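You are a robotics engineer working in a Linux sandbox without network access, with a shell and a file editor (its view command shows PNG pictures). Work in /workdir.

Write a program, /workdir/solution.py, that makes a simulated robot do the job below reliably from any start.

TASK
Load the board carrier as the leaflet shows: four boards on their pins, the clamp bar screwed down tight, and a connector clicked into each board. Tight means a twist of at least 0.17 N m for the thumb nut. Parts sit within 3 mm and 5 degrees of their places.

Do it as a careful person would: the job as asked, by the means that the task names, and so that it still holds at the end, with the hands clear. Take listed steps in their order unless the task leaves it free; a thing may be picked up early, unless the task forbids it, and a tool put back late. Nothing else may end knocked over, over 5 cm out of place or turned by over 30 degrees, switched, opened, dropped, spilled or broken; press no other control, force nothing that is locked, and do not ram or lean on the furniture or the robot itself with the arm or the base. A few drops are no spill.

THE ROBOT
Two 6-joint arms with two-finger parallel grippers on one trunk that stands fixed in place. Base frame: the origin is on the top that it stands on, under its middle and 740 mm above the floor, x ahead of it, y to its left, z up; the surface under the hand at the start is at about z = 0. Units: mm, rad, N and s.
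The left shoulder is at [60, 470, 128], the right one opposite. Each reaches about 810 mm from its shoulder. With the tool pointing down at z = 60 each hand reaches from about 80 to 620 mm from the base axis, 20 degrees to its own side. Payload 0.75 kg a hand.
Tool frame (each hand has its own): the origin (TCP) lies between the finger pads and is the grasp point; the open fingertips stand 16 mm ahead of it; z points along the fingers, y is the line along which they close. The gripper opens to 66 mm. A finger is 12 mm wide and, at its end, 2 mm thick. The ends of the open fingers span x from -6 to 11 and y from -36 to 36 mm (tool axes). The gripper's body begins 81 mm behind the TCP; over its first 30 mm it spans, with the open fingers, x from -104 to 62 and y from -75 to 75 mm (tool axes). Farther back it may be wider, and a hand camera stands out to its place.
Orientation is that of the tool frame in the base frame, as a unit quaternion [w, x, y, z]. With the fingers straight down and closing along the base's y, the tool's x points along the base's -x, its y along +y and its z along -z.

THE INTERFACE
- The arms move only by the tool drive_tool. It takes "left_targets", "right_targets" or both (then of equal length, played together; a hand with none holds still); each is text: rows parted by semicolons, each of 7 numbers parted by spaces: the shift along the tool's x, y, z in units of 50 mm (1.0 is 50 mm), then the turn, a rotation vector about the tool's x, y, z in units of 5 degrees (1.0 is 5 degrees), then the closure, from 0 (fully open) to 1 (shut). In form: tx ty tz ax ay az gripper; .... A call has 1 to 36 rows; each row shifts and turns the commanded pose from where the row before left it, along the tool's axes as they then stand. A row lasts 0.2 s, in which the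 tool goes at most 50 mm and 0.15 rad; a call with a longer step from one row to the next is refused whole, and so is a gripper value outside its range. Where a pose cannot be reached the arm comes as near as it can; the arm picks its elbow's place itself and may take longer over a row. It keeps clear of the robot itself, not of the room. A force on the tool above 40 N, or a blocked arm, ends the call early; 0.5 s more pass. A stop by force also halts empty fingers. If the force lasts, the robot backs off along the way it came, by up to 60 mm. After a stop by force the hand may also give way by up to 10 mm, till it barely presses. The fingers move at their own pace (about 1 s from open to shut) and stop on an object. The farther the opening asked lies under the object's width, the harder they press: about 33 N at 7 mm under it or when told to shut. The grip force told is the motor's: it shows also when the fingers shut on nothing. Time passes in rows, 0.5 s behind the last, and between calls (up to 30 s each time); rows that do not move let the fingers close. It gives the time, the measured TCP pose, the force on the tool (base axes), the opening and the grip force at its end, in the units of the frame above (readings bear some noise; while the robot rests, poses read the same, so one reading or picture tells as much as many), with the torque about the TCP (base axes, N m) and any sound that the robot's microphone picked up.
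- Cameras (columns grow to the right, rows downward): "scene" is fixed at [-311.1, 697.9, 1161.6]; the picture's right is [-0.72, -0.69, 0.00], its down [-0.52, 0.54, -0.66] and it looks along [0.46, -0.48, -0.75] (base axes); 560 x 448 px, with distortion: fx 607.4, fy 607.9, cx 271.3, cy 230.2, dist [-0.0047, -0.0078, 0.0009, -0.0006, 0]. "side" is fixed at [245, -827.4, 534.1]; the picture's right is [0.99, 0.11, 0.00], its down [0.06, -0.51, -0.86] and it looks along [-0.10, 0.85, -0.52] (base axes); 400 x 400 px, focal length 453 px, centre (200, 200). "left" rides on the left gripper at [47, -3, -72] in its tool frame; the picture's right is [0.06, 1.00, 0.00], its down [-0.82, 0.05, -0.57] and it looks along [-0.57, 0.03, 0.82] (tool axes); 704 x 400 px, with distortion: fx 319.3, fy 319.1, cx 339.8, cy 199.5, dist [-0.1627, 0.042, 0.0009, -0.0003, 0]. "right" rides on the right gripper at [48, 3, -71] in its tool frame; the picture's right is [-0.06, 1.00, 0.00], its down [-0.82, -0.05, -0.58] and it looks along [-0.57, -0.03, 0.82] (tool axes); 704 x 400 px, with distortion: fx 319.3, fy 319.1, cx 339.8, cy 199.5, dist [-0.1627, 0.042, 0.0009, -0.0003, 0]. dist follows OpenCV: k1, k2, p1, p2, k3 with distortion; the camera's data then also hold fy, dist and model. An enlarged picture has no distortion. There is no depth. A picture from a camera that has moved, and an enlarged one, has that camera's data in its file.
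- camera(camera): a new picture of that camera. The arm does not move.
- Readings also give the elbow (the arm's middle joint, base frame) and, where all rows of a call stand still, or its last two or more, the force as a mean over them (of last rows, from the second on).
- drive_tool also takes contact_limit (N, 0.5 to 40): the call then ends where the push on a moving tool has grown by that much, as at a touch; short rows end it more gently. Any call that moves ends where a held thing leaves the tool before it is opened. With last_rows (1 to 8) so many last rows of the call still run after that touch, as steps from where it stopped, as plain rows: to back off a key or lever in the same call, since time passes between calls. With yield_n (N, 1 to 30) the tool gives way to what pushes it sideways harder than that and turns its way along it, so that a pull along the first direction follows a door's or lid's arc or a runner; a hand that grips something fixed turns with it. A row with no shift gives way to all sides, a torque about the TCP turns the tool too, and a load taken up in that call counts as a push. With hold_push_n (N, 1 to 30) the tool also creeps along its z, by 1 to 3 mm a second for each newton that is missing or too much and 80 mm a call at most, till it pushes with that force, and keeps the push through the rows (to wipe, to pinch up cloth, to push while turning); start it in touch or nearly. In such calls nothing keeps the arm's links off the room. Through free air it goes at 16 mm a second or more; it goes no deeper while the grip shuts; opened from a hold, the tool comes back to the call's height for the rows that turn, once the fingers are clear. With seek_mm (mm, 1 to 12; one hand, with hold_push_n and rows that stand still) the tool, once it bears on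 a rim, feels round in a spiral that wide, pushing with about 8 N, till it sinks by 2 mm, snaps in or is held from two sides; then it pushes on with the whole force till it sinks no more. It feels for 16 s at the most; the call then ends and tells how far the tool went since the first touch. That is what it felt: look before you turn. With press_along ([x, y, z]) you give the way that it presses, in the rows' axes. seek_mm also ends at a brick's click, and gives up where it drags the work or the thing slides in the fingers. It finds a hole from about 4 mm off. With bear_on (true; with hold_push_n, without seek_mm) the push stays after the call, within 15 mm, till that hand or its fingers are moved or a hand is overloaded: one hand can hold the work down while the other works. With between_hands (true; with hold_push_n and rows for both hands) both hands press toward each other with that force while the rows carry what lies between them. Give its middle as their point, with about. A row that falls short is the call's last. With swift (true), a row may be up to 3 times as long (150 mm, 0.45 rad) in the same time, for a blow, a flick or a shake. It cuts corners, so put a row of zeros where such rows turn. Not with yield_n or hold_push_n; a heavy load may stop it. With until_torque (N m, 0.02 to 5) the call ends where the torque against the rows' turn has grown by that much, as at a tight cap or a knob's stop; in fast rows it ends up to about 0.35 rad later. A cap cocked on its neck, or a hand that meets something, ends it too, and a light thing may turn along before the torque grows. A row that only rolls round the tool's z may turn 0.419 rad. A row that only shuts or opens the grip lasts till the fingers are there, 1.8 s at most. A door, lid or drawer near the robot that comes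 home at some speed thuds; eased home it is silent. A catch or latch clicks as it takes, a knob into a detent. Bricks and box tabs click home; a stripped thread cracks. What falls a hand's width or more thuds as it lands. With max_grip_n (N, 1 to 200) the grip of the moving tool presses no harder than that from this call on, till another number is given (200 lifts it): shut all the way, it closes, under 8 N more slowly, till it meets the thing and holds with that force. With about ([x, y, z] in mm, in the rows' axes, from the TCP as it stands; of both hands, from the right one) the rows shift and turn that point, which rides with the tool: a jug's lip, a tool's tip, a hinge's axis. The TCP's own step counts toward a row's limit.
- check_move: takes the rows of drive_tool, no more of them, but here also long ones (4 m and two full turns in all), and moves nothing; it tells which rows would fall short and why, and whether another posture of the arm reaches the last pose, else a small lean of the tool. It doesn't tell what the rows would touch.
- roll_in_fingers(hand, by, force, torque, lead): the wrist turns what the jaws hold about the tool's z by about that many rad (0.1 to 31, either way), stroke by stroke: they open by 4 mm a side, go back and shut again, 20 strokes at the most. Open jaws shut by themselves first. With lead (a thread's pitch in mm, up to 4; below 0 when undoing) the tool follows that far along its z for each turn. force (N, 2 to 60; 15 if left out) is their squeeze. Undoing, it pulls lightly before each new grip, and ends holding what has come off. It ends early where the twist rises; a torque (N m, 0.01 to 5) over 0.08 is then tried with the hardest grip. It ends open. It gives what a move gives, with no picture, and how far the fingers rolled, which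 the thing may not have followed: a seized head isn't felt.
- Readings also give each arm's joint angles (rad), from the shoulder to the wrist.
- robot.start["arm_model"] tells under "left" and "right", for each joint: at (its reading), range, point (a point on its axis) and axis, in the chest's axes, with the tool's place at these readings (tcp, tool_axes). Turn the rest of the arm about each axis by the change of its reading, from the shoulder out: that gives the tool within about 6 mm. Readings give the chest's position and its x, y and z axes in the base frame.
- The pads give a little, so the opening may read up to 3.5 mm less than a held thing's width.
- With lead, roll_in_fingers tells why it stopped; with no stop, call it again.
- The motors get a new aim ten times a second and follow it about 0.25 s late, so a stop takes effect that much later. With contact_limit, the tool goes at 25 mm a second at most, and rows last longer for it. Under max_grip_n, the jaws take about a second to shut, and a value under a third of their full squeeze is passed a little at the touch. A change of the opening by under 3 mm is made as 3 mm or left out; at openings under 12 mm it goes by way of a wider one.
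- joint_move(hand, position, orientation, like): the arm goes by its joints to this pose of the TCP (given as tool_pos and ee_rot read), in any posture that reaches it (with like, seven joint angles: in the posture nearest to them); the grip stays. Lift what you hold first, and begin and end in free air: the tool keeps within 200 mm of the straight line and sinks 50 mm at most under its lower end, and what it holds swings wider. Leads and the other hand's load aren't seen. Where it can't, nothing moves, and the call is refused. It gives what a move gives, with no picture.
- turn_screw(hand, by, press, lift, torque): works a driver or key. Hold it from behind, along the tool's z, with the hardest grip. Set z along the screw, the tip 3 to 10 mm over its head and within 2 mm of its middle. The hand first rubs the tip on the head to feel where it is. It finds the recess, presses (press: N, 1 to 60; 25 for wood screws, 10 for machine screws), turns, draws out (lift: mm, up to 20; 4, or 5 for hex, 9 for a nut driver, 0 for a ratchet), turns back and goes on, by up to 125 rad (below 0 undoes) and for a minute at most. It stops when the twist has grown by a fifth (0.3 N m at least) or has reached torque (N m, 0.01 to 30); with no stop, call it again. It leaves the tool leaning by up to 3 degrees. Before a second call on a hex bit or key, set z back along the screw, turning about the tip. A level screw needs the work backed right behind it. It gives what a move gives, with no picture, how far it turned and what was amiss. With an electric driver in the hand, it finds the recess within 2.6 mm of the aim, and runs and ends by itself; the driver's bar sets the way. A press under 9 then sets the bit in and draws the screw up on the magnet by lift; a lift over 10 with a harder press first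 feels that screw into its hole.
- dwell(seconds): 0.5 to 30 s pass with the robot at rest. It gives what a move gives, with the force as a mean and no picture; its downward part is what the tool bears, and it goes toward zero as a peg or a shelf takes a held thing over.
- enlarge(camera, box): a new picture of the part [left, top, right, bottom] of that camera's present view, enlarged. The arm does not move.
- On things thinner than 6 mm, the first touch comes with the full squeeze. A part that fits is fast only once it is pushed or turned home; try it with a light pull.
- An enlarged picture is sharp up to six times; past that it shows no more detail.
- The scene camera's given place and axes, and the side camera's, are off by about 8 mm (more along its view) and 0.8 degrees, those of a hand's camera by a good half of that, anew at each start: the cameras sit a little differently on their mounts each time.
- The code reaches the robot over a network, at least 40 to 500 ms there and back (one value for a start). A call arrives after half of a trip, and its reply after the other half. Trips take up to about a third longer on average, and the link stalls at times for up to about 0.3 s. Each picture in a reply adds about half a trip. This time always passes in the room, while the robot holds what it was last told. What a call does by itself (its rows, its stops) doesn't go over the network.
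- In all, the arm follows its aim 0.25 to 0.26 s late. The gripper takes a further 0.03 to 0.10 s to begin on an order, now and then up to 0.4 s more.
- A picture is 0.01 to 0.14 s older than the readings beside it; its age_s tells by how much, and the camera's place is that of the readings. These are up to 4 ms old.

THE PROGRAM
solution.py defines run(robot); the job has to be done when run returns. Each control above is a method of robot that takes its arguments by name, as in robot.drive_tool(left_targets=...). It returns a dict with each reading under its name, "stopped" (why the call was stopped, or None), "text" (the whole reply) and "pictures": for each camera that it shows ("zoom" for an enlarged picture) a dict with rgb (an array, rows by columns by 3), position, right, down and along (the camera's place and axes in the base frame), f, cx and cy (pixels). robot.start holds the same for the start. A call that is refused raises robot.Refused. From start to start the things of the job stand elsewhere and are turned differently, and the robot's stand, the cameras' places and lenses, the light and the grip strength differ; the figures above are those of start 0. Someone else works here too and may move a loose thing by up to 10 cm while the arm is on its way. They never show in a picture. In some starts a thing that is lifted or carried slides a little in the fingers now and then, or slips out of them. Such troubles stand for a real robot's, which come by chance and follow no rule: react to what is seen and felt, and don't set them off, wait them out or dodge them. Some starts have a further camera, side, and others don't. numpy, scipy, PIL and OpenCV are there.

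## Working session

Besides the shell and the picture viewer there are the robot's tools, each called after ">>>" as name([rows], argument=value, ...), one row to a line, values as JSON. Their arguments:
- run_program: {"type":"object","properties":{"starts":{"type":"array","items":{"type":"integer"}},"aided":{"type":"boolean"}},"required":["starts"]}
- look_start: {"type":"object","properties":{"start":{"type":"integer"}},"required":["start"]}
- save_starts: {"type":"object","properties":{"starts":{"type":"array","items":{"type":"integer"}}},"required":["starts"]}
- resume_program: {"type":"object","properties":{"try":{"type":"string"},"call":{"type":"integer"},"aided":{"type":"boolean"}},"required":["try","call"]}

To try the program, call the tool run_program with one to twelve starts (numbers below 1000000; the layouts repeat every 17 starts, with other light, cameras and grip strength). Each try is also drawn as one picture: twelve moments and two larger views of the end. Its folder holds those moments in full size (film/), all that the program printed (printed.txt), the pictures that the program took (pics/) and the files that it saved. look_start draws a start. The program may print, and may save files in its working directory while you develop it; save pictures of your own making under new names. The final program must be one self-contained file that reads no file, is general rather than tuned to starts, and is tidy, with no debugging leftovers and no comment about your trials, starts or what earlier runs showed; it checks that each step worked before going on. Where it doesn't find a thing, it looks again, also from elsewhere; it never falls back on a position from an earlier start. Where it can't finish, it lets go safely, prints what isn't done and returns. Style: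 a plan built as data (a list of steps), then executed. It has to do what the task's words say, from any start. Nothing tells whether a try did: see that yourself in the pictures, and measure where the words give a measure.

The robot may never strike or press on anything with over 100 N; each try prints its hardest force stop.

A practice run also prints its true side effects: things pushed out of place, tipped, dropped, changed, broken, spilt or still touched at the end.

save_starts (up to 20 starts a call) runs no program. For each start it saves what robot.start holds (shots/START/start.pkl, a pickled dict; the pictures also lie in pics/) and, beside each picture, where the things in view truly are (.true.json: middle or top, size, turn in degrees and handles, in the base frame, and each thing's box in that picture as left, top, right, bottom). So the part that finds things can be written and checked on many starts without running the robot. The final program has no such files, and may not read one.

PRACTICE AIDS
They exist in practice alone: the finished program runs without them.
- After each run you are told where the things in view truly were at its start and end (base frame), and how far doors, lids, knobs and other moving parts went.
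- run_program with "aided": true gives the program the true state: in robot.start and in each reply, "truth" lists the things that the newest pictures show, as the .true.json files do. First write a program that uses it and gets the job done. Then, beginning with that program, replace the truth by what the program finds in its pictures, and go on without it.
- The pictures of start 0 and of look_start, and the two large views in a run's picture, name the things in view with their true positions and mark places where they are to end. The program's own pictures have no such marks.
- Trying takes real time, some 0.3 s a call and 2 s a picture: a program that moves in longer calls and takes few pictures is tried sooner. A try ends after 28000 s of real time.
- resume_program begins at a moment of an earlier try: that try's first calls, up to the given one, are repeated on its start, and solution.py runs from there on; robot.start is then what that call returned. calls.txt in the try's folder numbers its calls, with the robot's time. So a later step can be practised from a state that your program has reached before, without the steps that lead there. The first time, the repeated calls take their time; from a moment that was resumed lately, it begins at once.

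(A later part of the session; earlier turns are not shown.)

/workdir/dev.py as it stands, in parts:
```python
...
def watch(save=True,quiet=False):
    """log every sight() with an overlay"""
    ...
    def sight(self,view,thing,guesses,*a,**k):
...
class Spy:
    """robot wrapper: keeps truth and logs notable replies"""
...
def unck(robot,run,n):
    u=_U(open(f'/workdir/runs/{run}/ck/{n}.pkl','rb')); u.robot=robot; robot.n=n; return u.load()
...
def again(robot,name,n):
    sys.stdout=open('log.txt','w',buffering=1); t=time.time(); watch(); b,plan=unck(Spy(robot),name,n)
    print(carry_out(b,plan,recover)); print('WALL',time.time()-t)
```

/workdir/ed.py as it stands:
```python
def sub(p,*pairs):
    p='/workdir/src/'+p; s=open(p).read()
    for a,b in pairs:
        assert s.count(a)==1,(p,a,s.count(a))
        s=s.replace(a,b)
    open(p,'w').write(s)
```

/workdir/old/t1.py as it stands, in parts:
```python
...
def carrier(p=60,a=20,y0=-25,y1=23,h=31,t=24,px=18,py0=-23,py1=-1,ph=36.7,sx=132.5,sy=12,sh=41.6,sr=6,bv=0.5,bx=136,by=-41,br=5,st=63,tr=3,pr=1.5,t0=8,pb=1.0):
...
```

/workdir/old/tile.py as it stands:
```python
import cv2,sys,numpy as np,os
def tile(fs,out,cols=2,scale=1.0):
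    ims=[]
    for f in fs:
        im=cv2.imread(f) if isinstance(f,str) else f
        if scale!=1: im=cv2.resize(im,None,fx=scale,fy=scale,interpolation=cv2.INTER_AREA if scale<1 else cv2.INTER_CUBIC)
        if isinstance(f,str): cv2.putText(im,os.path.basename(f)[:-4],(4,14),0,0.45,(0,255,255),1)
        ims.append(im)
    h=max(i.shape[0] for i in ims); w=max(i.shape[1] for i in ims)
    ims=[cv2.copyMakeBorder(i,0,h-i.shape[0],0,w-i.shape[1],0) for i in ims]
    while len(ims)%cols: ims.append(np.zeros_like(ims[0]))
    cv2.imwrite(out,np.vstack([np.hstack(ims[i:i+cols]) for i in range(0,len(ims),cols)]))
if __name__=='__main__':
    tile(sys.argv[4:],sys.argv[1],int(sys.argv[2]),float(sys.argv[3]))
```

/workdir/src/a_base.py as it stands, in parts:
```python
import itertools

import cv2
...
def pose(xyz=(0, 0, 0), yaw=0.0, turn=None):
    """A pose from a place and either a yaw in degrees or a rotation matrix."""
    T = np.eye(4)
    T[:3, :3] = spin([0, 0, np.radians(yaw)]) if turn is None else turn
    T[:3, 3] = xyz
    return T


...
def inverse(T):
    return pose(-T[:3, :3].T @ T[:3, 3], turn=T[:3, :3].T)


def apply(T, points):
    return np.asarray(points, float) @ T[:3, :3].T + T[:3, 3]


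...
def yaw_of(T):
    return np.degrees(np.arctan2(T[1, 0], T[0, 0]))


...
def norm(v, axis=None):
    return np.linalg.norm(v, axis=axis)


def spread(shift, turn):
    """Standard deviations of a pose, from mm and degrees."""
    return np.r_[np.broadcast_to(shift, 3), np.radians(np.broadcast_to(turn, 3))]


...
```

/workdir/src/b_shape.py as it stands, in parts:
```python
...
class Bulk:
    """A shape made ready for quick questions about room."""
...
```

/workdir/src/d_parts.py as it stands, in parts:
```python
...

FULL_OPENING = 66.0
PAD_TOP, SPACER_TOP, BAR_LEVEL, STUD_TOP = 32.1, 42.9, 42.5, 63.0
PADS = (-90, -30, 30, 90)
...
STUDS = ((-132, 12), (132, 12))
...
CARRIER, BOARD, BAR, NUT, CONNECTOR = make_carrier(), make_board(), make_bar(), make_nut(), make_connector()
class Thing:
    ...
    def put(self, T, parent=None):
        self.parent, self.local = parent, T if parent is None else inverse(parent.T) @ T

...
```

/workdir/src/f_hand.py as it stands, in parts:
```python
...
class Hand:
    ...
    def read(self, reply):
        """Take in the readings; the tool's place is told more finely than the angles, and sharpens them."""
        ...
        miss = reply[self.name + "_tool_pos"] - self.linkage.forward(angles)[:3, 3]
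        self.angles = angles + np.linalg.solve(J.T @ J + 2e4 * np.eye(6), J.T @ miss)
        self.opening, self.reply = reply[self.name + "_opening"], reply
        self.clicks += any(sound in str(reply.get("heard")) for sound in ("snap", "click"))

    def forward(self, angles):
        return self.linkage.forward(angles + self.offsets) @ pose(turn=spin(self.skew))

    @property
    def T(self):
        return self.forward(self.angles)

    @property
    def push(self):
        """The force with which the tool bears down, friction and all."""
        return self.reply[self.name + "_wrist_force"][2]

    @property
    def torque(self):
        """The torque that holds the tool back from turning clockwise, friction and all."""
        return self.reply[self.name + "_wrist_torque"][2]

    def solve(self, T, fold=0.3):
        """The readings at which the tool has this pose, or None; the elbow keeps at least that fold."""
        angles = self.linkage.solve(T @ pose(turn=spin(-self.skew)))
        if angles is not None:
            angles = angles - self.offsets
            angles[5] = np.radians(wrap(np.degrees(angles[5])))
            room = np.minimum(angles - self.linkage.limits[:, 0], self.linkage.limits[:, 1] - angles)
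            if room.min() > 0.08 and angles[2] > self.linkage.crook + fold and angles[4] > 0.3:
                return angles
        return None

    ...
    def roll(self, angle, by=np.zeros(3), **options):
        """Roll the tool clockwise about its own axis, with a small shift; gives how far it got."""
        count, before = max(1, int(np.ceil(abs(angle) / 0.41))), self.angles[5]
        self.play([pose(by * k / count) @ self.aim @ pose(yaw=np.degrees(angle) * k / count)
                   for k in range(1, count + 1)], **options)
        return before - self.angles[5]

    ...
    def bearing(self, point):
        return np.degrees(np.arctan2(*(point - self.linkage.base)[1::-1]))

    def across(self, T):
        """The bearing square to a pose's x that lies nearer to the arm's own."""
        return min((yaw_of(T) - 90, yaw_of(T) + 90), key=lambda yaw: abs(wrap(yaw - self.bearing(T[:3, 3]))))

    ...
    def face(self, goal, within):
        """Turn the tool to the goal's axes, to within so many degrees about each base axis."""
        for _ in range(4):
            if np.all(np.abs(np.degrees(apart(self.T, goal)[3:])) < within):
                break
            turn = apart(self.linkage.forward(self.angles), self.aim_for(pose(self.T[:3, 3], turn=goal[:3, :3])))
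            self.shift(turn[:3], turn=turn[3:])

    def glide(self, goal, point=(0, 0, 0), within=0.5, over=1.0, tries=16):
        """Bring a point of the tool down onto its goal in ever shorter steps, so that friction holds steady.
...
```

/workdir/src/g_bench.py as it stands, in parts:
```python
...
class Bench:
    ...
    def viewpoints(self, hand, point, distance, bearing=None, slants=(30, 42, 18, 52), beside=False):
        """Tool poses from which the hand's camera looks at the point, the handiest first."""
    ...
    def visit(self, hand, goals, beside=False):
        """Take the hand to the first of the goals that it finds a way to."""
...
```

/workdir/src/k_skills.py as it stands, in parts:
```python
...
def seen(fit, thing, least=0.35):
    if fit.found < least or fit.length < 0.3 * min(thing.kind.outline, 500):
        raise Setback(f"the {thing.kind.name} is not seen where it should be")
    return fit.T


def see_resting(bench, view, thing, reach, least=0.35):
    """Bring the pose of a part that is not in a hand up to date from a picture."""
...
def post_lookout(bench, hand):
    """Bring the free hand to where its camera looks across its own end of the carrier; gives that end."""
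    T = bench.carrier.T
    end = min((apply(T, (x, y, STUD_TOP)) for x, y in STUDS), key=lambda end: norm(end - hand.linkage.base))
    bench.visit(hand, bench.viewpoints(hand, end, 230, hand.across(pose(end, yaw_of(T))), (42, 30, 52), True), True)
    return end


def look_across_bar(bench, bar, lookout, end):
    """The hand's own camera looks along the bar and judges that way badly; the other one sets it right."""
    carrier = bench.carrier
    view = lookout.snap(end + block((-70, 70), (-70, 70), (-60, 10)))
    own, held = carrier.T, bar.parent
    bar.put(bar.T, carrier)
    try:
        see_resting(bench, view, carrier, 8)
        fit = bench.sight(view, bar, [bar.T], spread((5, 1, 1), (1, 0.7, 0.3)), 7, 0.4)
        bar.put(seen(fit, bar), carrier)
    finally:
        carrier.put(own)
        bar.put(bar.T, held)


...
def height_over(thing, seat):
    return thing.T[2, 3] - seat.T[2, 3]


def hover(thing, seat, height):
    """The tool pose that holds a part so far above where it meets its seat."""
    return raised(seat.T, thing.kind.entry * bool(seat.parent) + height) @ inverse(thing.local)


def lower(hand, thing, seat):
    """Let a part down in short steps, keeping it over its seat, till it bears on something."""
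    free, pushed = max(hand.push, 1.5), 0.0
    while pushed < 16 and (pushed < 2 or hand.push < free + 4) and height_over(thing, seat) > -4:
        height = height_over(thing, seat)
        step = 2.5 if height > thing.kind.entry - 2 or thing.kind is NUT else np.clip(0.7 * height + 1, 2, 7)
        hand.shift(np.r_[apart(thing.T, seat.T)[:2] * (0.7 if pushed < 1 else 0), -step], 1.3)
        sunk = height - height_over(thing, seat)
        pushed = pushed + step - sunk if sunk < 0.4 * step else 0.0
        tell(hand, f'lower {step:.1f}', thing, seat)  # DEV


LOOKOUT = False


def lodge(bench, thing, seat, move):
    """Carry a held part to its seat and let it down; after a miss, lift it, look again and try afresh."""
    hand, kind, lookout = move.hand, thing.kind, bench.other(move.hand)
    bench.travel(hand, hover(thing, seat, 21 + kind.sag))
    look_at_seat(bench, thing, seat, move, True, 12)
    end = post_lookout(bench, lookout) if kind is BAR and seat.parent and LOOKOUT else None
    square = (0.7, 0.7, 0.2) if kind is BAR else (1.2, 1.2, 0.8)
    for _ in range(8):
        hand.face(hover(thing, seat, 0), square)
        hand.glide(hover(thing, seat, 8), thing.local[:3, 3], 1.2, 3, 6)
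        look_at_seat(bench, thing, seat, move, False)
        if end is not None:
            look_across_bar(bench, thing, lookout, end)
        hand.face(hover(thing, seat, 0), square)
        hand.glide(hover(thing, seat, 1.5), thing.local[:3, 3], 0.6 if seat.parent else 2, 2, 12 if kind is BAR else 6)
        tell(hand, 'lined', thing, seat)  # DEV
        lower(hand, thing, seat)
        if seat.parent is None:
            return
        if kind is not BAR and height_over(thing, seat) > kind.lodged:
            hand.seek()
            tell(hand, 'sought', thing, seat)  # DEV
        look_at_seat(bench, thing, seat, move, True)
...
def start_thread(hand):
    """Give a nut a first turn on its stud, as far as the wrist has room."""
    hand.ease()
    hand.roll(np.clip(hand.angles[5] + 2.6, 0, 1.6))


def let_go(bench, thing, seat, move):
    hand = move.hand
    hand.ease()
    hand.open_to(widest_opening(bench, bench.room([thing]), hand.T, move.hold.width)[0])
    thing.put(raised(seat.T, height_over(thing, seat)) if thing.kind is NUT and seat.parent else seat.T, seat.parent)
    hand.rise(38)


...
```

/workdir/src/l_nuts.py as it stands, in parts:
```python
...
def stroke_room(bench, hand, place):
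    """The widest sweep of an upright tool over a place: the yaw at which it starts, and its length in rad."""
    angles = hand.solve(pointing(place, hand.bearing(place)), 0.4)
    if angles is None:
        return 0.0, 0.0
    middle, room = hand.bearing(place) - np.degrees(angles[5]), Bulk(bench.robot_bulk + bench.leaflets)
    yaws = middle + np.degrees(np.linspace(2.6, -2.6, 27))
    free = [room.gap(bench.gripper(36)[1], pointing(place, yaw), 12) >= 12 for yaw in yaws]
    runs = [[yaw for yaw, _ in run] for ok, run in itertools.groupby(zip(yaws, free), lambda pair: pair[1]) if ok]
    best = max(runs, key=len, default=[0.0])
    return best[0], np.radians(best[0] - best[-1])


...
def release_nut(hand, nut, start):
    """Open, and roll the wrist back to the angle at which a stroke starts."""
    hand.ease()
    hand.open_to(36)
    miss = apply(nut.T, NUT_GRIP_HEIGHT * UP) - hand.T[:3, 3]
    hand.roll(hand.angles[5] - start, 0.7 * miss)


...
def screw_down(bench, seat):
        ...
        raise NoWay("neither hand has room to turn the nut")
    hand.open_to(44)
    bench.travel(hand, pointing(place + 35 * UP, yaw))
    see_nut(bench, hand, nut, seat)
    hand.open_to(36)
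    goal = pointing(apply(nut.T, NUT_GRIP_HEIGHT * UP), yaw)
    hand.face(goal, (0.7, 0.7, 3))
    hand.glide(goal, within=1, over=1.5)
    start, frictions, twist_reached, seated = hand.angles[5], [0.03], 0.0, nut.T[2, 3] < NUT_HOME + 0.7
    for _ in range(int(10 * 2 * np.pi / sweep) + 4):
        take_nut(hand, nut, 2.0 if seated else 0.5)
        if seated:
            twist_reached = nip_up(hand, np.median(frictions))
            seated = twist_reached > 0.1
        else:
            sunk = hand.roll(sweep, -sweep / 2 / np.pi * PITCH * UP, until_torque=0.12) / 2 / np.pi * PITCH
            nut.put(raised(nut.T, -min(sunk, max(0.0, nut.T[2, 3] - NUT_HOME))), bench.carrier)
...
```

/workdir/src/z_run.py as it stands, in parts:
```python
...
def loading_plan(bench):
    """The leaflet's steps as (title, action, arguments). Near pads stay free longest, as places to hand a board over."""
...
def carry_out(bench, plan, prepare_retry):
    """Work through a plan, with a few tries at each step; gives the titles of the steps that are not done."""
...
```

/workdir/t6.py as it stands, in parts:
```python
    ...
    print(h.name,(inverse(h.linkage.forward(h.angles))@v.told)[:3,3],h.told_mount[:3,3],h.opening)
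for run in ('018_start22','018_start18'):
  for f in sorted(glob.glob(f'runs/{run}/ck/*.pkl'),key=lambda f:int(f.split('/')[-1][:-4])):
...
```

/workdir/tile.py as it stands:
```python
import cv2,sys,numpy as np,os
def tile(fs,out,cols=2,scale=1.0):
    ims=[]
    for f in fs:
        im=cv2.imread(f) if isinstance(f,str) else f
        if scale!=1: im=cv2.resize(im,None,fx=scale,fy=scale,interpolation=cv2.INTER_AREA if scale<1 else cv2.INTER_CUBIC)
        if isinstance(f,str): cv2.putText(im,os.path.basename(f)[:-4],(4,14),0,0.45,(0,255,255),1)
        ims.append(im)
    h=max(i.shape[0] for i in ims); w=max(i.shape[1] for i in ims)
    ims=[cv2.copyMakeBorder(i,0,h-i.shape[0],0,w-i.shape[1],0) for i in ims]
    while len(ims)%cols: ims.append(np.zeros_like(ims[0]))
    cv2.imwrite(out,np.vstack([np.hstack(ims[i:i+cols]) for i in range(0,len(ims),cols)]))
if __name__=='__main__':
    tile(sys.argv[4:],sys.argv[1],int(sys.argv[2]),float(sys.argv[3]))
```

```bash
cd /workdir; for s in 18 22; do echo "#### $s"; grep -vE "^ *[0-9]+ (see_|inspect|sight_)|lower|^CK" runs/026_start$s/log.txt | cut -c1-170 | head -150; done
```

```text
#### 18
done: cameras checked
missing []
done: carrier and parts found
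== board left 54 24 3.0 True 76
      lined t 213.6 [-0.69  0.58  6.68  0.19 -0.32 -0.44] F [-3.8, 7.1, -0.1] M [-0.05, -0.08, 0.01] open 52.9
      looked t 219.0 [ 0.24 -0.6   0.39  0.18 -0.35 -0.53] F [-2.2, 4.8, 11.0] M [0.16, -0.13, 0.04] open 52.9
      seated t 227.2 [-0.03 -0.08  0.17 -0.61 -0.43 -0.22] F [0.5, -1.2, -2.8] M [-0.14, -0.05, -0.02] open 59.8
done: board 4 on its pins
== board left 44 0 0.8 True 113
      lined t 273.3 [-0.37  0.41  8.31 -1.11 -0.42 -0.07] F [0.7, 0.5, 1.5] M [0.08, 0.03, 0.01] open 42.8
      looked t 279.8 [ 0.07 -0.48  0.43 -1.4   0.52 -0.02] F [0.1, -0.7, 8.2] M [0.26, 0.2, -0.02] open 42.8
      seated t 288.2 [-0.22  0.01  0.45  0.28  0.06  0.03] F [0.5, -0.4, -2.7] M [-0.08, -0.11, -0.01] open 50.0
done: board 3 on its pins
== board left 44 0 0.3 True 151
      lined t 337.3 [-0.43  0.24  8.04  0.42  0.23  0.  ] F [2.4, -4.5, -0.2] M [0.06, 0.08, 0.04] open 42.8
   [184] drive_tool {'hold_push_n': 6, 'seek_mm': 3} stopped=stopped in row 2 (left hand): it sank and bears again, or is held from two sides; the commanded pose is now t
      sought t 350.1 [ 0.42 -0.44  0.93 -0.87 -0.61 -0.13] F [2.3, -4.4, 5.6] M [0.16, 0.12, -0.01] open 42.8
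      looked t 350.1 [ 0.18 -0.42  0.47 -0.08 -0.12 -0.15] F [2.3, -4.4, 5.6] M [0.16, 0.12, -0.01] open 42.8
      seated t 356.9 [ 0.09 -0.07  0.47 -0.02 -0.19 -0.39] F [0.5, -0.4, -2.3] M [-0.11, -0.03, 0.0] open 50.0
done: board 2 on its pins
== board left 54 0 0.6 True 190
      lined t 398.1 [-0.22 -0.22  6.46  0.39  0.33  0.06] F [0.0, 0.4, 1.4] M [0.12, 0.08, 0.04] open 52.9
      looked t 403.7 [ 0.07 -0.38  0.27 -0.38 -0.04 -0.09] F [-1.5, 1.7, 15.8] M [0.21, 0.03, 0.0] open 52.9
      seated t 412.2 [-0.02  0.18  0.3  -0.06  0.51 -0.07] F [-0.2, 0.0, -3.2] M [-0.09, -0.06, 0.01] open 59.8
done: board 1 on its pins
== bar right 16 0 0.4 True 224
      lined t 487.3 [ 0.19  0.38 19.71  0.33 -0.17 -0.21] F [1.4, 3.2, 1.1] M [-0.22, 0.05, 0.0] open 15.3
      looked t 488.4 [-0.    0.78 19.03  0.1  -0.74 -0.25] F [1.6, 2.3, 6.3] M [-0.27, 0.12, -0.04] open 15.3
      lined t 500.7 [-0.29 -0.32 21.26 -0.02  0.13 -0.18] F [1.9, 2.7, 0.7] M [-0.16, 0.04, -0.03] open 15.3
      looked t 503.9 [-0.38  0.39 19.14  0.03 -0.57 -0.23] F [2.1, 3.6, 9.9] M [-0.26, 0.1, -0.01] open 15.3
      lined t 526.5 [-0.11  0.09 19.66  0.21  0.07 -0.13] F [2.1, 4.8, 2.9] M [-0.19, 0.09, -0.03] open 15.3
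      looked t 528.6 [ 0.4   0.21 19.41  0.13 -0.11 -0.29] F [1.6, 4.4, 8.9] M [-0.25, 0.12, -0.01] open 15.3
      lined t 545.1 [-0.5  -0.21 21.88  0.33  0.11  0.04] F [-0.4, 1.2, -1.5] M [-0.08, 0.0, -0.03] open 15.3
      looked t 549.3 [ 0.    0.49 18.96  0.07 -0.86 -0.06] F [2.5, 4.1, 7.7] M [-0.22, 0.08, -0.04] open 15.3
      lined t 563.4 [ 0.2   0.17 21.98  0.15 -0.09  0.1 ] F [1.1, 2.3, 0.2] M [-0.12, 0.06, 0.02] open 15.3
      looked t 566.5 [ 0.3  -0.44 19.14  0.02 -0.14  0.02] F [-1.1, 0.2, 7.4] M [-0.2, 0.12, 0.0] open 15.3
      lined t 583.6 [-0.25  0.29 21.66  0.43 -0.43 -0.12] F [-0.1, -1.0, -0.9] M [0.0, 0.0, 0.01] open 15.3
      looked t 588.2 [ 0.32  0.79 19.45 -0.08 -0.75 -0.18] F [3.4, 5.0, 8.6] M [-0.22, 0.09, -0.06] open 15.3
      lined t 619.5 [-0.21  0.12 19.51  0.09 -0.01 -0.06] F [1.3, 3.5, 3.2] M [-0.21, 0.05, -0.01] open 15.3
      looked t 621.6 [ 0.02  0.16 19.37 -0.03 -0.21 -0.19] F [1.1, 2.6, 9.5] M [-0.27, 0.11, 0.02] open 15.3
      lined t 643.3 [ 0.01  0.1  19.45  0.32 -0.16  0.21] F [0.1, 1.5, 1.9] M [-0.23, 0.07, 0.0] open 15.3
      looked t 644.4 [ 0.05 -0.47 19.41  0.03  0.34  0.32] F [0.6, 1.3, 7.5] M [-0.25, 0.04, -0.04] open 15.3
setback at 'clamp bar on the studs': the bar does not go into its place
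   TRACE lodge:174 < install:228 < carry_out:65
   TRUTH [('d carrier', [302.0, -3.0, 31.0], -93.0, [0.0, 63.0]), ('sor board', [306.0, 87.0, 37.0], -93.0, [32.0, 43.0]), ('sor board', [300.0, -32.0, 37.0], -93.0, [32.
      lined t 672.4 [ 0.01 -0.53  1.78 -0.38  0.33  0.15] F [7.0, 8.2, -1.1] M [-0.07, 0.1, -0.04] open 15.3
missing []
== bar right 16 -12 0.6 True 455
      lined t 844.2 [ 0.39  0.31 20.31 -0.27  0.01  0.02] F [-2.7, -6.0, -0.9] M [0.03, -0.05, -0.05] open 15.3
      looked t 848.6 [ 2.13  1.6  19.51  0.18 -0.01  0.  ] F [0.8, 2.2, 10.7] M [-0.29, 0.1, 0.03] open 15.3
      lined t 872.0 [-0.17 -0.01 20.38  0.25 -0.14 -0.19] F [1.0, 1.2, 1.0] M [-0.11, 0.08, -0.01] open 15.3
      looked t 874.2 [ 0.77  0.86 19.62  0.17 -0.32 -0.29] F [1.1, 1.0, 9.8] M [-0.28, 0.1, 0.04] open 15.3
      lined t 908.5 [ 0.09  0.52 19.61  0.46 -0.23 -0.17] F [3.6, 7.3, 3.9] M [-0.29, 0.02, -0.03] open 15.3
      looked t 911.7 [ 0.23  0.09 20.    0.07 -0.4  -0.07] F [1.3, 1.8, 9.2] M [-0.26, 0.08, 0.02] open 15.3
      lined t 949.1 [ 0.75 -0.65 19.35 -1.12  0.33 -0.56] F [-3.7, -12.1, -0.3] M [0.18, -0.03, 0.02] open 15.3
      looked t 952.4 [ 1.3  -1.63 17.23 -1.27  0.09  0.29] F [-2.8, -13.1, 8.5] M [-0.31, 0.12, 0.08] open 15.3
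      lined t 996.9 [ 1.61 -2.73 29.08 -0.32  0.37  0.05] F [-1.9, -2.2, -1.0] M [-0.05, 0.04, 0.04] open 15.3
      looked t 1012.5 [ 1.13 -1.42  8.93  4.26 -0.98 -0.43] F [-2.5, -10.9, 17.9] M [-0.31, 0.12, 0.06] open 15.3
      lined t 1062.2 [ 0.82  0.53 24.3  -0.33  0.27  0.23] F [2.5, 2.6, 0.5] M [-0.17, 0.03, 0.04] open 15.3
      looked t 1068.7 [ 1.55  1.02 18.82  0.26 -0.06 -0.67] F [-0.2, 0.9, 8.9] M [-0.29, 0.07, 0.03] open 15.3
      lined t 1093.3 [ 0.18 -0.33 21.88 -0.36  0.13  0.07] F [-1.7, -2.0, -0.5] M [-0.16, 0.03, 0.03] open 15.3
      looked t 1096.5 [ 1.57  2.77 18.8   0.28 -0.42 -0.1 ] F [-0.5, -0.5, 6.3] M [-0.24, 0.09, 0.0] open 15.3
      lined t 1133.0 [ 0.09  0.1  19.89  0.81 -0.23 -0.08] F [3.8, 6.9, 3.8] M [-0.12, 0.05, 0.02] open 15.3
      looked t 1135.2 [-0.21  0.63 18.78  0.22 -0.61 -0.15] F [3.3, 4.6, 8.2] M [-0.26, 0.05, 0.03] open 15.3
setback at 'clamp bar on the studs': the bar does not go into its place
   TRACE lodge:174 < install:228 < carry_out:65
   TRUTH [('d carrier', [302.0, -3.0, 31.0], -93.0, [0.0, 63.0]), ('sor board', [306.0, 87.0, 37.0], -93.0, [32.0, 43.0]), ('sor board', [300.0, -32.0, 37.0], -93.0, [32.
      lined t 1166.7 [-0.48 -0.09  1.86  0.09  0.23  0.03] F [-4.8, -4.0, 0.1] M [-0.06, 0.03, 0.01] open 15.3
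missing []
== bar right 16 -12 0.6 True 745
      lined t 1364.1 [ 0.21  0.36 19.48  0.09 -0.02 -0.26] F [3.5, 7.6, 4.8] M [-0.15, 0.05, 0.04] open 15.3
      looked t 1366.2 [ 0.34  0.06 19.83  0.12 -0.13 -0.3 ] F [3.5, 5.9, 9.2] M [-0.26, 0.07, 0.0] open 15.3
      lined t 1407.8 [ 1.01 -1.24 19.01 -1.48  0.45 -1.14] F [-3.6, -13.9, -1.2] M [0.13, -0.04, 0.05] open 15.3
      looked t 1412.1 [ 0.63 -0.91 14.28 -1.4   0.11 -0.07] F [-4.2, -18.6, 9.6] M [-0.33, 0.13, 0.11] open 15.5
setback at 'clamp bar on the studs': the bar is not seen where it should be
   TRACE seen:7 < see_held:31 < look_at_seat:65 < lodge:156 < install:228 < carry_out:65
   TRUTH [('d carrier', [302.0, -3.0, 31.0], -93.0, [0.0, 63.0]), ('sor board', [306.0, 87.0, 37.0], -93.0, [32.0, 43.0]), ('sor board', [300.0, -32.0, 37.0], -93.0, [32.
setback at 'clamp bar on the studs': the bar is not seen where it should be
   TRACE seen:7 < see_held:31 < look_at_seat:65 < lodge:150 < free_hand:41 < recover:53 < carry_out:63
   TRUTH [('d carrier', [302.0, -3.0, 31.0], -93.0, [0.0, 63.0]), ('sor board', [306.0, 87.0, 37.0], -93.0, [32.0, 43.0]), ('sor board', [300.0, -32.0, 37.0], -93.0, [32.
   [843] drive_tool {'contact_limit': 6} stopped=stopped in row 16 (right hand): the force on the tool changed by as much as was asked; the commanded pose now lies on the
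NOT DONE: clamp bar on the studs; thumb nut 1 on its stud; thumb nut 1 tight; thumb nut 2 on its stud; thumb nut 2 tight; thumb nut 1 still tight; connector clicked into 
WALL 1706.9497809410095
#### 22
done: cameras checked
missing []
done: carrier and parts found
== board left 54 0 0.9 True 75
      lined t 228.2 [-0.01  0.18  7.01 -1.41 -0.3   0.32] F [1.0, -2.8, 0.0] M [0.15, -0.01, 0.01] open 52.9
      looked t 235.6 [ 0.21 -0.43  0.24 -0.39 -0.09  0.19] F [-1.9, 4.9, 12.6] M [0.4, -0.06, -0.03] open 52.9
      seated t 243.4 [ 0.01  0.05  0.41 -0.43 -0.34  0.12] F [0.5, -1.3, -3.2] M [-0.16, 0.01, 0.0] open 65.9
done: board 1 on its pins
== board left 44 0 0.3 True 117
      lined t 291.8 [-0.86  0.34  6.67  0.67  0.11 -0.19] F [-1.3, 2.9, -1.0] M [-0.17, -0.02, 0.04] open 42.8
   [150] drive_tool {'hold_push_n': 6, 'seek_mm': 3} stopped=stopped in row 2 (left hand): it sank and bears again, or is held from two sides; the commanded pose is now t
      sought t 306.6 [ 0.41 -0.21 -0.7  -0.36 -0.41 -0.23] F [1.2, 0.8, 6.2] M [0.08, 0.03, 0.06] open 42.8
      looked t 306.6 [ 0.56 -0.25  0.04 -0.03  0.5  -0.04] F [1.2, 0.8, 6.2] M [0.08, 0.03, 0.06] open 42.8
      seated t 312.9 [ 0.4   0.26  0.77  0.35  0.06 -0.12] F [0.1, -1.5, -3.0] M [-0.12, -0.06, 0.02] open 50.0
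done: board 2 on its pins
== board left 44 0 0.3 True 156
      lined t 355.8 [0.03 0.3  6.95 0.35 0.82 0.37] F [0.0, 0.2, 2.0] M [0.13, 0.0, -0.01] open 42.8
      looked t 361.1 [-0.07 -0.44  0.02 -0.23  0.4   0.25] F [-0.4, 1.4, 14.5] M [0.41, 0.05, -0.02] open 42.8
      seated t 368.2 [-0.1  -0.05  0.1  -0.1   0.55  0.15] F [0.7, 0.1, -3.9] M [-0.18, -0.01, 0.05] open 54.0
done: board 3 on its pins
== board left 54 0 0.8 True 189
      lined t 442.5 [-0.96 -0.23  6.48  0.6  -0.03 -0.03] F [0.0, 0.4, 3.7] M [0.02, -0.12, -0.01] open 52.9
      looked t 448.1 [ 0.19  0.15  0.37 -0.45 -0.01 -0.24] F [-1.5, 2.4, 16.0] M [0.31, 0.11, -0.04] open 52.9
      seated t 454.8 [ 0.02  0.07  0.05  0.5  -0.44  0.04] F [0.1, -0.6, -3.1] M [-0.16, 0.0, 0.01] open 63.8
done: board 4 on its pins
== bar left 16 0 0.1 True 235
      lined t 502.4 [-0.06  0.35 20.95  0.51  0.17  0.06] F [-0.9, 6.3, -2.1] M [0.03, 0.06, 0.0] open 15.3
      looked t 505.5 [ 0.63 -1.24 19.48 -0.04  0.44 -0.05] F [0.2, 0.1, 10.1] M [0.37, 0.08, 0.0] open 15.3
      lined t 542.0 [-0.56  0.17 19.61 -0.16 -0.01 -0.05] F [0.0, -3.7, -0.1] M [0.14, 0.1, -0.03] open 15.3
      looked t 552.2 [-0.19  0.29  0.76  0.11 -0.18 -0.28] F [-0.2, 0.8, 12.5] M [0.35, 0.11, 0.02] open 15.3
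      seated t 560.1 [-0.75  2.74  1.95 -0.2   0.24 -0.45] F [0.9, -1.2, -3.1] M [-0.12, -0.01, 0.02] open 32.3
done: clamp bar on the studs
== nut right 24 0 0.0 True 299
      lined t 621.0 [-0.08 -0.35 17.52  0.19  0.49  0.01] F [-0.8, -3.9, -1.5] M [-0.03, 0.01, 0.04] open 21.6
   [339] drive_tool {'hold_push_n': 6, 'seek_mm': 3} stopped=None {'t': 648.8, 'the right tool went since the first touch': [0.0, -0.1, -0.9]}
      sought t 648.8 [-0.36 -0.51  4.22  1.13  0.24 -0.12] F [0.8, -3.2, 9.1] M [0.19, -0.12, 0.05] open 21.6
      looked t 648.8 [-0.35 -0.02  5.18 -0.34 -0.34 -0.11] F [0.8, -3.2, 9.1] M [0.19, -0.12, 0.05] open 21.6
      seated t 657.0 [-0.04  0.15  4.56  0.01 -0.25  0.07] F [0.6, 0.5, -1.8] M [0.1, -0.07, 0.05] open 39.7
done: thumb nut 1 on its stud
   [358] drive_tool {'until_torque': 0.12} stopped=None {'t': 681.4}
      stroke -0.83 58.0 t 681.4 [208.25 -96.54  76.75] F [-0.6, -2.2, 7.3] M [0.13, 0.03, 0.01] open 23.1
   [365] drive_tool {'until_torque': 0.12} stopped=None {'t': 688.5, 'right hand out of reach, approached as far as the arm can': 'row 1 (row 1: joint 6 at its end (1 is 
      stroke 0.00 58.0 t 688.5 [207.87 -97.18  77.24] F [-2.3, -3.8, 0.4] M [0.11, 0.02, 0.23] open 22.3
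      nip 0.21 lag -0.083 t 693.6 [207.95 -97.39  77.26] F [0.7, 1.7, -0.5] M [0.01, -0.15, 0.23] open 22.3
      nip 0.24 lag 0.000 t 694.5 [207.97 -97.38  77.28] F [0.8, 0.9, 0.2] M [0.02, -0.15, 0.26] open 22.3
      nip 0.21 lag -0.080 t 695.3 [208.   -97.37  77.29] F [0.9, 3.6, 0.6] M [-0.21, -0.18, 0.23] open 21.8
      nip 0.24 lag 6.123 t 696.2 [208.07 -97.38  77.31] F [0.4, 3.5, 1.0] M [-0.19, -0.19, 0.26] open 21.8
      nut at 56.1 twist 0.23 t 701.6 [ 212.23 -101.35  113.46] F [0.3, 1.0, -2.6] M [0.11, -0.03, 0.08] open 39.9
setback at 'thumb nut 1 tight': the nut is not screwed down tight
   TRACE screw_down:99 < carry_out:65
   TRUTH [('d carrier', [180.0, 32.0, 31.0], 107.0, [0.0, 63.0]), ('sor board', [171.0, 60.0, 37.0], 107.0, [32.0, 43.0]), ('sor board', [206.0, -54.0, 37.0], 107.0, [32.
setback at 'thumb nut 1 tight': no clear way for the right hand
   TRACE route:110 < travel:118 < travel:116 < survey:22 < take_stock:198 < recover:54 < carry_out:63
   TRUTH [('d carrier', [180.0, 32.0, 31.0], 107.0, [0.0, 63.0]), ('sor board', [171.0, 60.0, 37.0], 107.0, [32.0, 43.0]), ('sor board', [206.0, -54.0, 37.0], 107.0, [32.
setback at 'thumb nut 1 tight': no clear way for the right hand
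   TRACE route:110 < travel:118 < travel:116 < survey:22 < take_stock:198 < recover:54 < carry_out:63
   TRUTH [('d carrier', [180.0, 32.0, 31.0], 107.0, [0.0, 63.0]), ('sor board', [171.0, 60.0, 37.0], 107.0, [32.0, 43.0]), ('sor board', [206.0, -54.0, 37.0], 107.0, [32.
setback at 'thumb nut 1 tight': no clear way for the right hand
   TRACE route:110 < travel:118 < travel:116 < survey:22 < take_stock:198 < recover:54 < carry_out:63
   TRUTH [('d carrier', [180.0, 32.0, 31.0], 107.0, [0.0, 63.0]), ('sor board', [171.0, 60.0, 37.0], 107.0, [32.0, 43.0]), ('sor board', [206.0, -54.0, 37.0], 107.0, [32.
setback while letting go: no clear way for the right hand
NOT DONE: thumb nut 1 tight; thumb nut 2 on its stud; thumb nut 2 tight; thumb nut 1 still tight; connector clicked into board 1; connector clicked into board 2; connecto
WALL 833.7544550895691
```

```bash
cd /workdir && grep -nE "bar |CK" runs/026_start18/log.txt | cut -c1-150 | sed -n 1,30p; python - <<'E'
import re
L=open('/workdir/runs/026_start18/log.txt').read().split('== bar')[1]
ns=[int(m) for m in re.findall(r'^ *(\d+) see_\w+ r bar',L,re.M)]
import os
fs=[f'/workdir/runs/026_start18/o/{n:03d}.jpg' for n in ns if os.path.exists(f'/workdir/runs/026_start18/o/{n:03d}.jpg')]
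os.system('cd /workdir; python tile.py v/a.png 2 1 '+' '.join(fs[:6]))
E
```

```text
1:CK 0 cameras checked
3:CK 7 carrier and parts found
24: 20 inspect r bar f=0.92 L=669 at [431.2 -51.9  14. ] yaw 90.0 tilt 0.1 d [ 1.2 -3.9  2.  -0.1 -0.   4. ] 0.3s
41:CK 76 board 4 on its pins
62:CK 113 board 3 on its pins
84:CK 151 board 2 on its pins
107:CK 190 board 1 on its pins
128:CK 224 clamp bar on the studs
129:== bar right 16 0 0.4 True 224
130: 75 see_resti r bar f=0.96 L=338 at [431.4 -51.8  11.7] yaw 90.0 tilt 0.1 d [ 0.2  0.1 -0.3 -0.1 -0.  -0. ] 0.1s
131: 76 see_resti r bar f=0.96 L=325 at [431.5 -51.7  11.4] yaw 89.9 tilt 0.1 d [ 0.2  0.1 -0.2 -0.1 -0.  -0.1] 0.1s
132: 77 see_held r bar f=0.82 L=300 at [316.5  -6.3  83.5] yaw 86.5 tilt 2.1 d [-0.8 -0.2  0.2  0.5 -0.6 -0.1] 0.1s
134: 79 see_held r bar f=0.85 L=300 at [318.1  -4.2  69.4] yaw 86.4 tilt 1.3 d [ 0.   0.1 -0.   0.   0.  -0. ] 0.1s
138: 81 see_held r bar f=0.89 L=299 at [317.6  -4.4  61.1] yaw 86.3 tilt 0.3 d [-0.   0.   0.1 -0.3  0.2 -0. ] 0.1s
141: 83 see_held r bar f=0.85 L=300 at [317.2  -4.9  84.6] yaw 86.4 tilt 0.8 d [ 0.   0.2 -0.1  0.2  0.  -0. ] 0.3s
143: 85 see_held r bar f=0.84 L=300 at [316.6  -5.8  70.1] yaw 86.3 tilt 0.7 d [ 0. -0. -0. -0.  0. -0.] 0.1s
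149: 87 see_held r bar f=0.89 L=299 at [317.2  -4.9  61. ] yaw 86.4 tilt 0.3 d [-0.   0.1  0.3 -0.3  0.1  0. ] 0.1s
152: 89 see_held r bar f=0.82 L=297 at [317.   -5.4  85. ] yaw 86.5 tilt 1.0 d [-0.  -0.1 -0.2  0.2  0.2 -0. ] 0.3s
154: 91 see_held r bar f=0.86 L=299 at [317.8  -5.7  68.4] yaw 86.4 tilt 0.5 d [ 0.  -0.   0.1 -0.1  0.  -0. ] 0.1s
159: 93 see_held r bar f=0.89 L=298 at [317.6  -4.8  61.1] yaw 86.3 tilt 0.3 d [-0.1 -0.4 -0.1 -0.4  0.1 -0. ] 0.3s
162: 95 see_held r bar f=0.83 L=299 at [316.9  -6.1  84.3] yaw 86.2 tilt 1.1 d [ 0.   0.4 -0.1  0.2  0.1 -0. ] 0.1s
164: 97 see_held r bar f=0.86 L=298 at [317.   -5.3  70.2] yaw 86.4 tilt 0.2 d [-0.   0.   0.1 -0.1  0.  -0. ] 0.1s
171: 99 see_held r bar f=0.89 L=296 at [317.6  -4.8  61.1] yaw 86.4 tilt 0.4 d [-0.  -0.4 -0.1 -0.9  0.1 -0. ] 0.1s
174:101 see_held r bar f=0.85 L=297 at [317.2  -5.2  85.1] yaw 86.7 tilt 0.9 d [ 0.   0.3 -0.1  0.3  0.2  0. ] 0.2s
176:103 see_held r bar f=0.85 L=296 at [316.9  -5.6  70.9] yaw 86.7 tilt 0.6 d [-0.  -0.   0.2 -0.1 -0.  -0. ] 0.1s
182:105 see_held r bar f=0.89 L=296 at [317.6  -5.5  60.7] yaw 86.6 tilt 0.3 d [-0.  -0.1  0.  -0.1 -0.1 -0. ] 0.1s
185:107 see_held r bar f=0.86 L=296 at [317.5  -5.8  82.9] yaw 86.6 tilt 1.0 d [ 0.   0.2 -0.1  0.  -0.1  0. ] 0.1s
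187:109 see_held r bar f=0.87 L=296 at [317.5  -5.2  69.8] yaw 86.5 tilt 0.4 d [-0.   0.1  0.1 -0.1 -0.  -0. ] 0.2s
194:111 see_held r bar f=0.88 L=293 at [317.3  -4.4  61. ] yaw 86.4 tilt 1.0 d [-0.  -0.6 -0.  -1.3  0.1 -0. ] 0.1s
197:113 see_held r bar f=0.85 L=295 at [316.   -6.7  85.5] yaw 86.3 tilt 1.4 d [ 0.   0.5 -0.   0.4  0.1 -0. ] 0.1s
```

View /workdir/v/a.png

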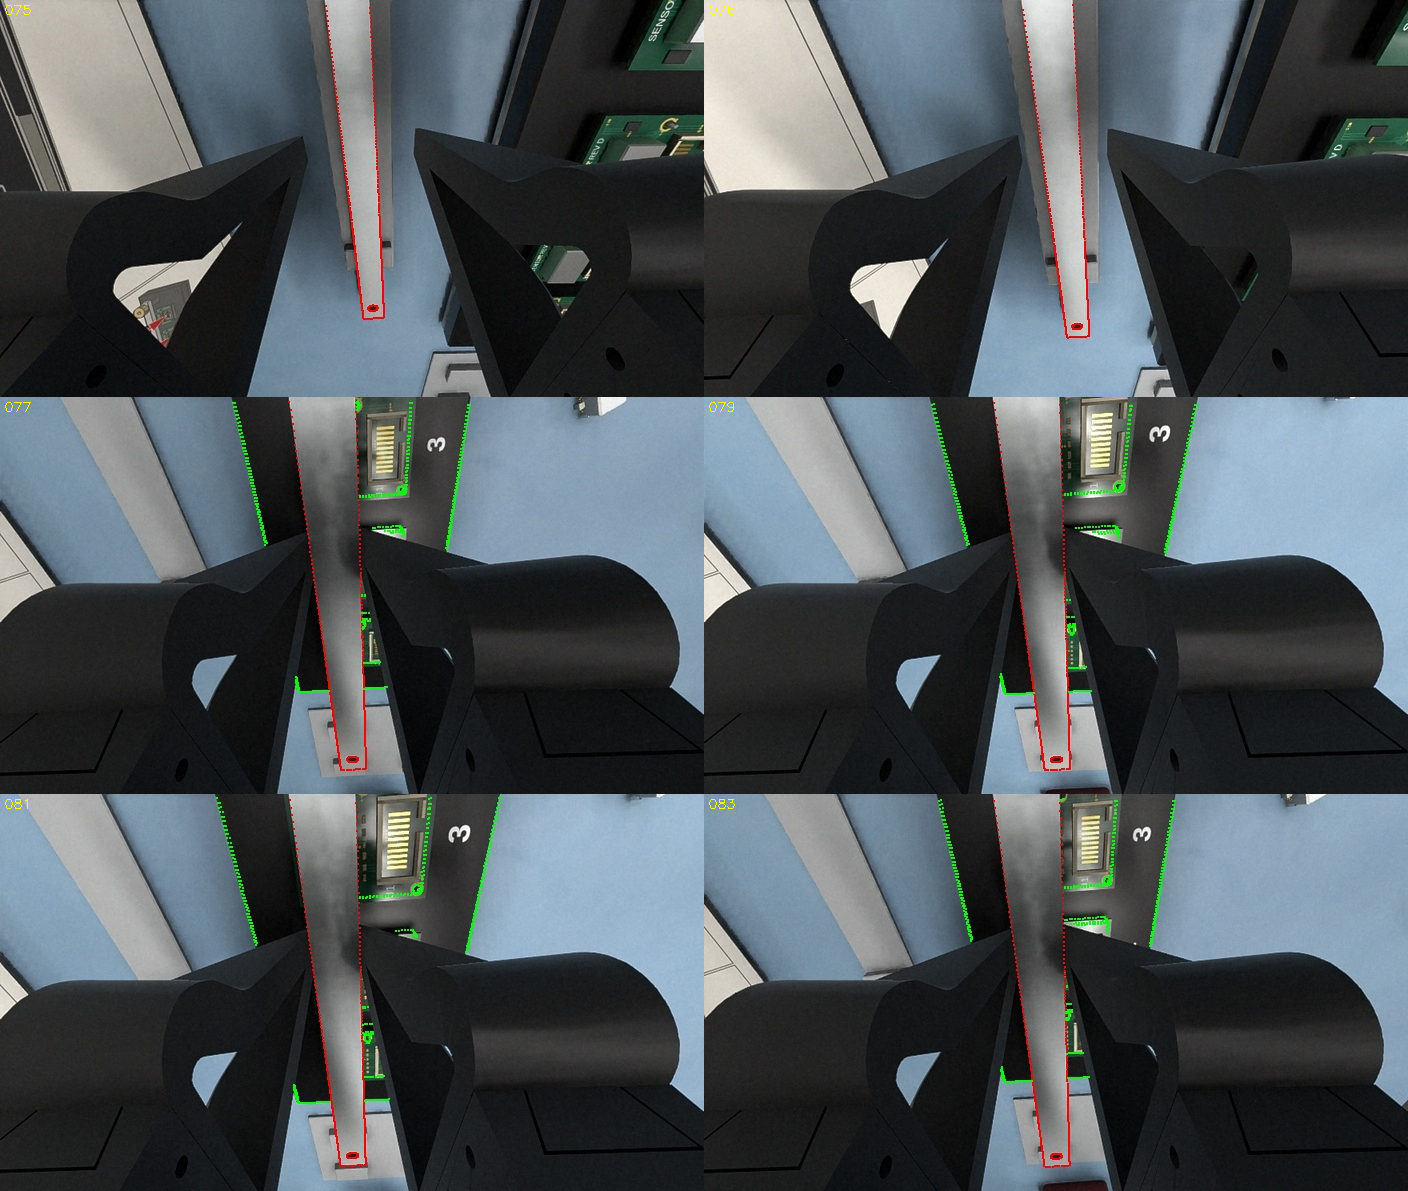

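```bash
cd /workdir
python - <<'E'
from ed import sub
sub('f_hand.py',
('''    def solve(self, T, fold=0.3):''','''    @property
    def wound(self):
        """How far the last joint is turned clockwise, seen along the fingers."""
        return self.linkage.sense * self.angles[5]

    def solve(self, T, fold=0.3):'''),
('''abs(angle) / 0.41))), self.angles[5]''','''abs(angle) / 0.41))), self.wound'''),
('return before - self.angles[5]','return self.wound - before'))
sub('d_parts.py',('FULL_OPENING = 66.0\n','FULL_OPENING, WRIST_RANGE = 66.0, 2.6\n'))
sub('k_skills.py',
('hand.roll(np.clip(hand.angles[5] + 2.6, 0, 1.6))','hand.roll(np.clip(WRIST_RANGE - hand.wound, 0, 1.6))'),
('LOOKOUT = False\n\n\n',''),
('''    """Bring the free hand to where its camera looks across its own end of the carrier; gives that end."""
    T = bench.carrier.T
    end = min((apply(T, (x, y, STUD_TOP)) for x, y in STUDS), key=lambda end: norm(end - hand.linkage.base))
    bench.visit(hand, bench.viewpoints(hand, end, 230, hand.across(pose(end, yaw_of(T))), (42, 30, 52), True), True)
    return end
''','''    """Bring the free hand to where its camera looks across an end of the carrier; gives that end, or None."""
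    T = bench.carrier.T
    end = min((apply(T, (x, y, STUD_TOP)) for x, y in STUDS), key=lambda end: norm(end - hand.linkage.base))
    for distance in (230, 300):
        try:
            bench.visit(hand, bench.viewpoints(hand, end, distance, hand.across(pose(end, yaw_of(T))), (42, 30, 52), True), True)
            return end
        except NoWay:
            continue
    return None
'''),
('''    own, held = carrier.T, bar.parent
    bar.put(bar.T, carrier)
    try:
        see_resting(bench, view, carrier, 8)
        fit = bench.sight(view, bar, [bar.T], spread((5, 1, 1), (1, 0.7, 0.3)), 7, 0.4)
        bar.put(seen(fit, bar), carrier)
    finally:
        carrier.put(own)
        bar.put(bar.T, held)
''','''    own, holder, shift = carrier.T, bar.parent, 0.0
    bar.put(bar.T, carrier)
    with contextlib.suppress(Setback):
        see_resting(bench, view, carrier, 9)
        fit = bench.sight(view, bar, [bar.T], spread((5, 0.4, 1.5), (1, 0.7, 0.2)), 7, 0.4)
        shift = apply(inverse(bar.T), seen(fit, bar)[:3, 3])[0]
    print('      lookout shift', round(shift, 2))  # DEV
    carrier.put(own)
    bar.put(bar.T @ pose((shift, 0, 0)), holder)
'''),
(' and seat.parent and LOOKOUT else',' and seat.parent else'),
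('''    for _ in range(8):
        hand.face(hover(thing, seat, 0), square)
        hand.glide(hover(thing, seat, 8), thing.local[:3, 3], 1.2, 3, 6)
''','''    spare = 3 if kind is BAR else 0
    for along in (0, 0, 0, 0.5, -0.5, 1, -1, 0):
        hand.face(hover(thing, seat, 0), square)
        hand.glide(hover(thing, seat, 8 + spare), thing.local[:3, 3], 1.2, 3, 6)
'''),
('''        hand.glide(hover(thing, seat, 1.5), thing.local[:3, 3],''','''        thing.local = thing.local @ pose((along * spare, 0, 0))
        hand.glide(hover(thing, seat, 1.5 + spare), thing.local[:3, 3],'''),
('''    while pushed < 16 and (pushed < 2 or hand.push < free + 4) and height_over(thing, seat) > -4:''','''    while pushed < 16 and (pushed < 2 or hand.push < free + 4) and height_over(thing, seat) > -4:'''))
sub('a_base.py',('import itertools\n','import contextlib\nimport itertools\n'))
sub('l_nuts.py',
('''    middle, room = hand.bearing(place) - np.degrees(angles[5]), Bulk(bench.robot_bulk + bench.leaflets)
    yaws = middle + np.degrees(np.linspace(2.6, -2.6, 27))
''','''    room = Bulk(bench.robot_bulk + bench.leaflets)
    yaws = hand.bearing(place) + np.degrees(hand.linkage.sense * angles[5] - WRIST_RANGE * np.linspace(-1, 1, 27))
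'''),
('hand.roll(hand.angles[5] - start, 0.7 * miss)','hand.roll(start - hand.wound, 0.7 * miss)'),
('start, frictions, twist_reached, seated = hand.angles[5],','start, frictions, twist_reached, seated = hand.wound,'))
E
grep -A14 "== nut" runs/026_start22/log.txt | cut -c1-140; grep -B8 -A3 "'seek_mm': 3} stopped=None" runs/026_start22/log.txt | cut -c1-140
cat > solution.py <<'E'
import sys; sys.path.insert(0,'/workdir')
from dev import *
import dev
def run(robot):
    sys.stdout=open('log.txt','w',buffering=1); t=time.time(); robot=Spy(robot)
    b,=unck(robot,'018_start22',462); watch()
    for h in b.hands: h.clicks=0
    for th in b.things:
        th.fitted=th.parent is not None; th.askew=False
        if th.kind is BAR: th.put(b.carrier.T@pose((0,12,BAR_LEVEL)),b.carrier)
    print(carry_out(b,loading_plan(b),lambda b:1/0))
    print(time.time()-t)
E
```

```text
== nut right 24 0 0.0 True 299
 91 see_resti r nut f=0.76 L=134 at [ 306.7 -294.3   -0.9] yaw -0.4 tilt 0.0 d [-0.  -0.2 -0.9 -0.   0.   0. ] 0.1s
 92 see_resti r nut f=0.75 L=133 at [ 306.4 -294.3   -0.6] yaw -0.6 tilt 0.0 d [-0.3  0.   0.3 -0.   0.  -0.1] 0.2s
 93 see_held r nut f=0.82 L=98 at [206.  -96.7  83.7] yaw 108.3 tilt 1.7 d [ 0.4 -0.   0.6 -0.8 -0.3  0.1] 0.2s
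 94 see_resti r carri f=0.62 L=884 at [179.   33.9   0. ] yaw 108.1 tilt 0.1 d [-1.4 -1.2  0.   0.1  0.1  0.2] 0.5s
 95 see_held r nut f=0.81 L=100 at [209.  -94.6  72.1] yaw 108.2 tilt 1.0 d [-0.1  0.2 -0.2  0.6  0.2  0. ] 0.1s
 96 see_resti r carri f=0.64 L=885 at [178.9  33.5  -0.3] yaw 108.1 tilt 0.0 d [-0.  -0.4 -0.3 -0.   0.   0. ] 0.3s
      lined t 621.0 [-0.08 -0.35 17.52  0.19  0.49  0.01] F [-0.8, -3.9, -1.5] M [-0.03, 0.01, 0.04] open 21.6
      lower 2.5 t 622.0 [ 0.41  0.19 17.73  0.34  0.42 -0.01] F [-0.4, -2.1, -0.2] M [-0.08, 0.02, 0.01] open 21.6
      lower 2.5 t 623.1 [ 0.88  1.9  17.6   0.75  0.26  0.01] F [-0.3, 0.4, 1.1] M [-0.14, 0.02, 0.01] open 21.6
      lower 2.5 t 624.2 [ 1.22  2.22 16.92  0.91  0.19 -0.01] F [-0.3, 0.4, 1.0] M [-0.12, 0.01, 0.04] open 21.6
      lower 2.5 t 625.3 [ 1.96  2.42 14.7   0.99  0.16  0.  ] F [-0.2, -0.2, 0.8] M [-0.14, 0.06, -0.01] open 21.6
      lower 2.5 t 626.5 [ 1.65  2.04 12.52  1.01  0.16  0.01] F [-0.2, 0.7, 0.9] M [-0.1, 0.03, 0.02] open 21.6
      lower 2.5 t 627.8 [ 1.28  0.4   9.87  1.09  0.11 -0.02] F [2.0, 2.4, 8.0] M [-0.09, 0.06, 0.02] open 21.6
      lower 2.5 t 629.0 [ 1.23  0.37  9.81  1.42 -0.03 -0.02] F [1.1, 2.2, 10.8] M [-0.14, 0.08, 0.0] open 21.6
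      lined t 621.0 [-0.08 -0.35 17.52  0.19  0.49  0.01] F [-0.8, -3.9, -1.5] M [-0.03, 0.01, 0.04] open 21.6
      lower 2.5 t 622.0 [ 0.41  0.19 17.73  0.34  0.42 -0.01] F [-0.4, -2.1, -0.2] M [-0.08, 0.02, 0.01] open 21.6
      lower 2.5 t 623.1 [ 0.88  1.9  17.6   0.75  0.26  0.01] F [-0.3, 0.4, 1.1] M [-0.14, 0.02, 0.01] open 21.6
      lower 2.5 t 624.2 [ 1.22  2.22 16.92  0.91  0.19 -0.01] F [-0.3, 0.4, 1.0] M [-0.12, 0.01, 0.04] open 21.6
      lower 2.5 t 625.3 [ 1.96  2.42 14.7   0.99  0.16  0.  ] F [-0.2, -0.2, 0.8] M [-0.14, 0.06, -0.01] open 21.6
      lower 2.5 t 626.5 [ 1.65  2.04 12.52  1.01  0.16  0.01] F [-0.2, 0.7, 0.9] M [-0.1, 0.03, 0.02] open 21.6
      lower 2.5 t 627.8 [ 1.28  0.4   9.87  1.09  0.11 -0.02] F [2.0, 2.4, 8.0] M [-0.09, 0.06, 0.02] open 21.6
      lower 2.5 t 629.0 [ 1.23  0.37  9.81  1.42 -0.03 -0.02] F [1.1, 2.2, 10.8] M [-0.14, 0.08, 0.0] open 21.6
   [339] drive_tool {'hold_push_n': 6, 'seek_mm': 3} stopped=None {'t': 648.8, 'the right tool went since the first touch': [0.0, -0.1, -0.9
      sought t 648.8 [-0.36 -0.51  4.22  1.13  0.24 -0.12] F [0.8, -3.2, 9.1] M [0.19, -0.12, 0.05] open 21.6
 97 see_held r nut f=0.85 L=98 at [208.2 -96.1  57.2] yaw 107.9 tilt 0.5 d [ 0.   0.1  0.7 -1.5 -0.5 -0. ] 0.1s
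 98 see_resti r carri f=0.67 L=907 at [179.   33.1  -0.5] yaw 108.0 tilt 0.2 d [ 0.  -0.4 -0.5 -0.1  0.2 -0.1] 0.2s
```

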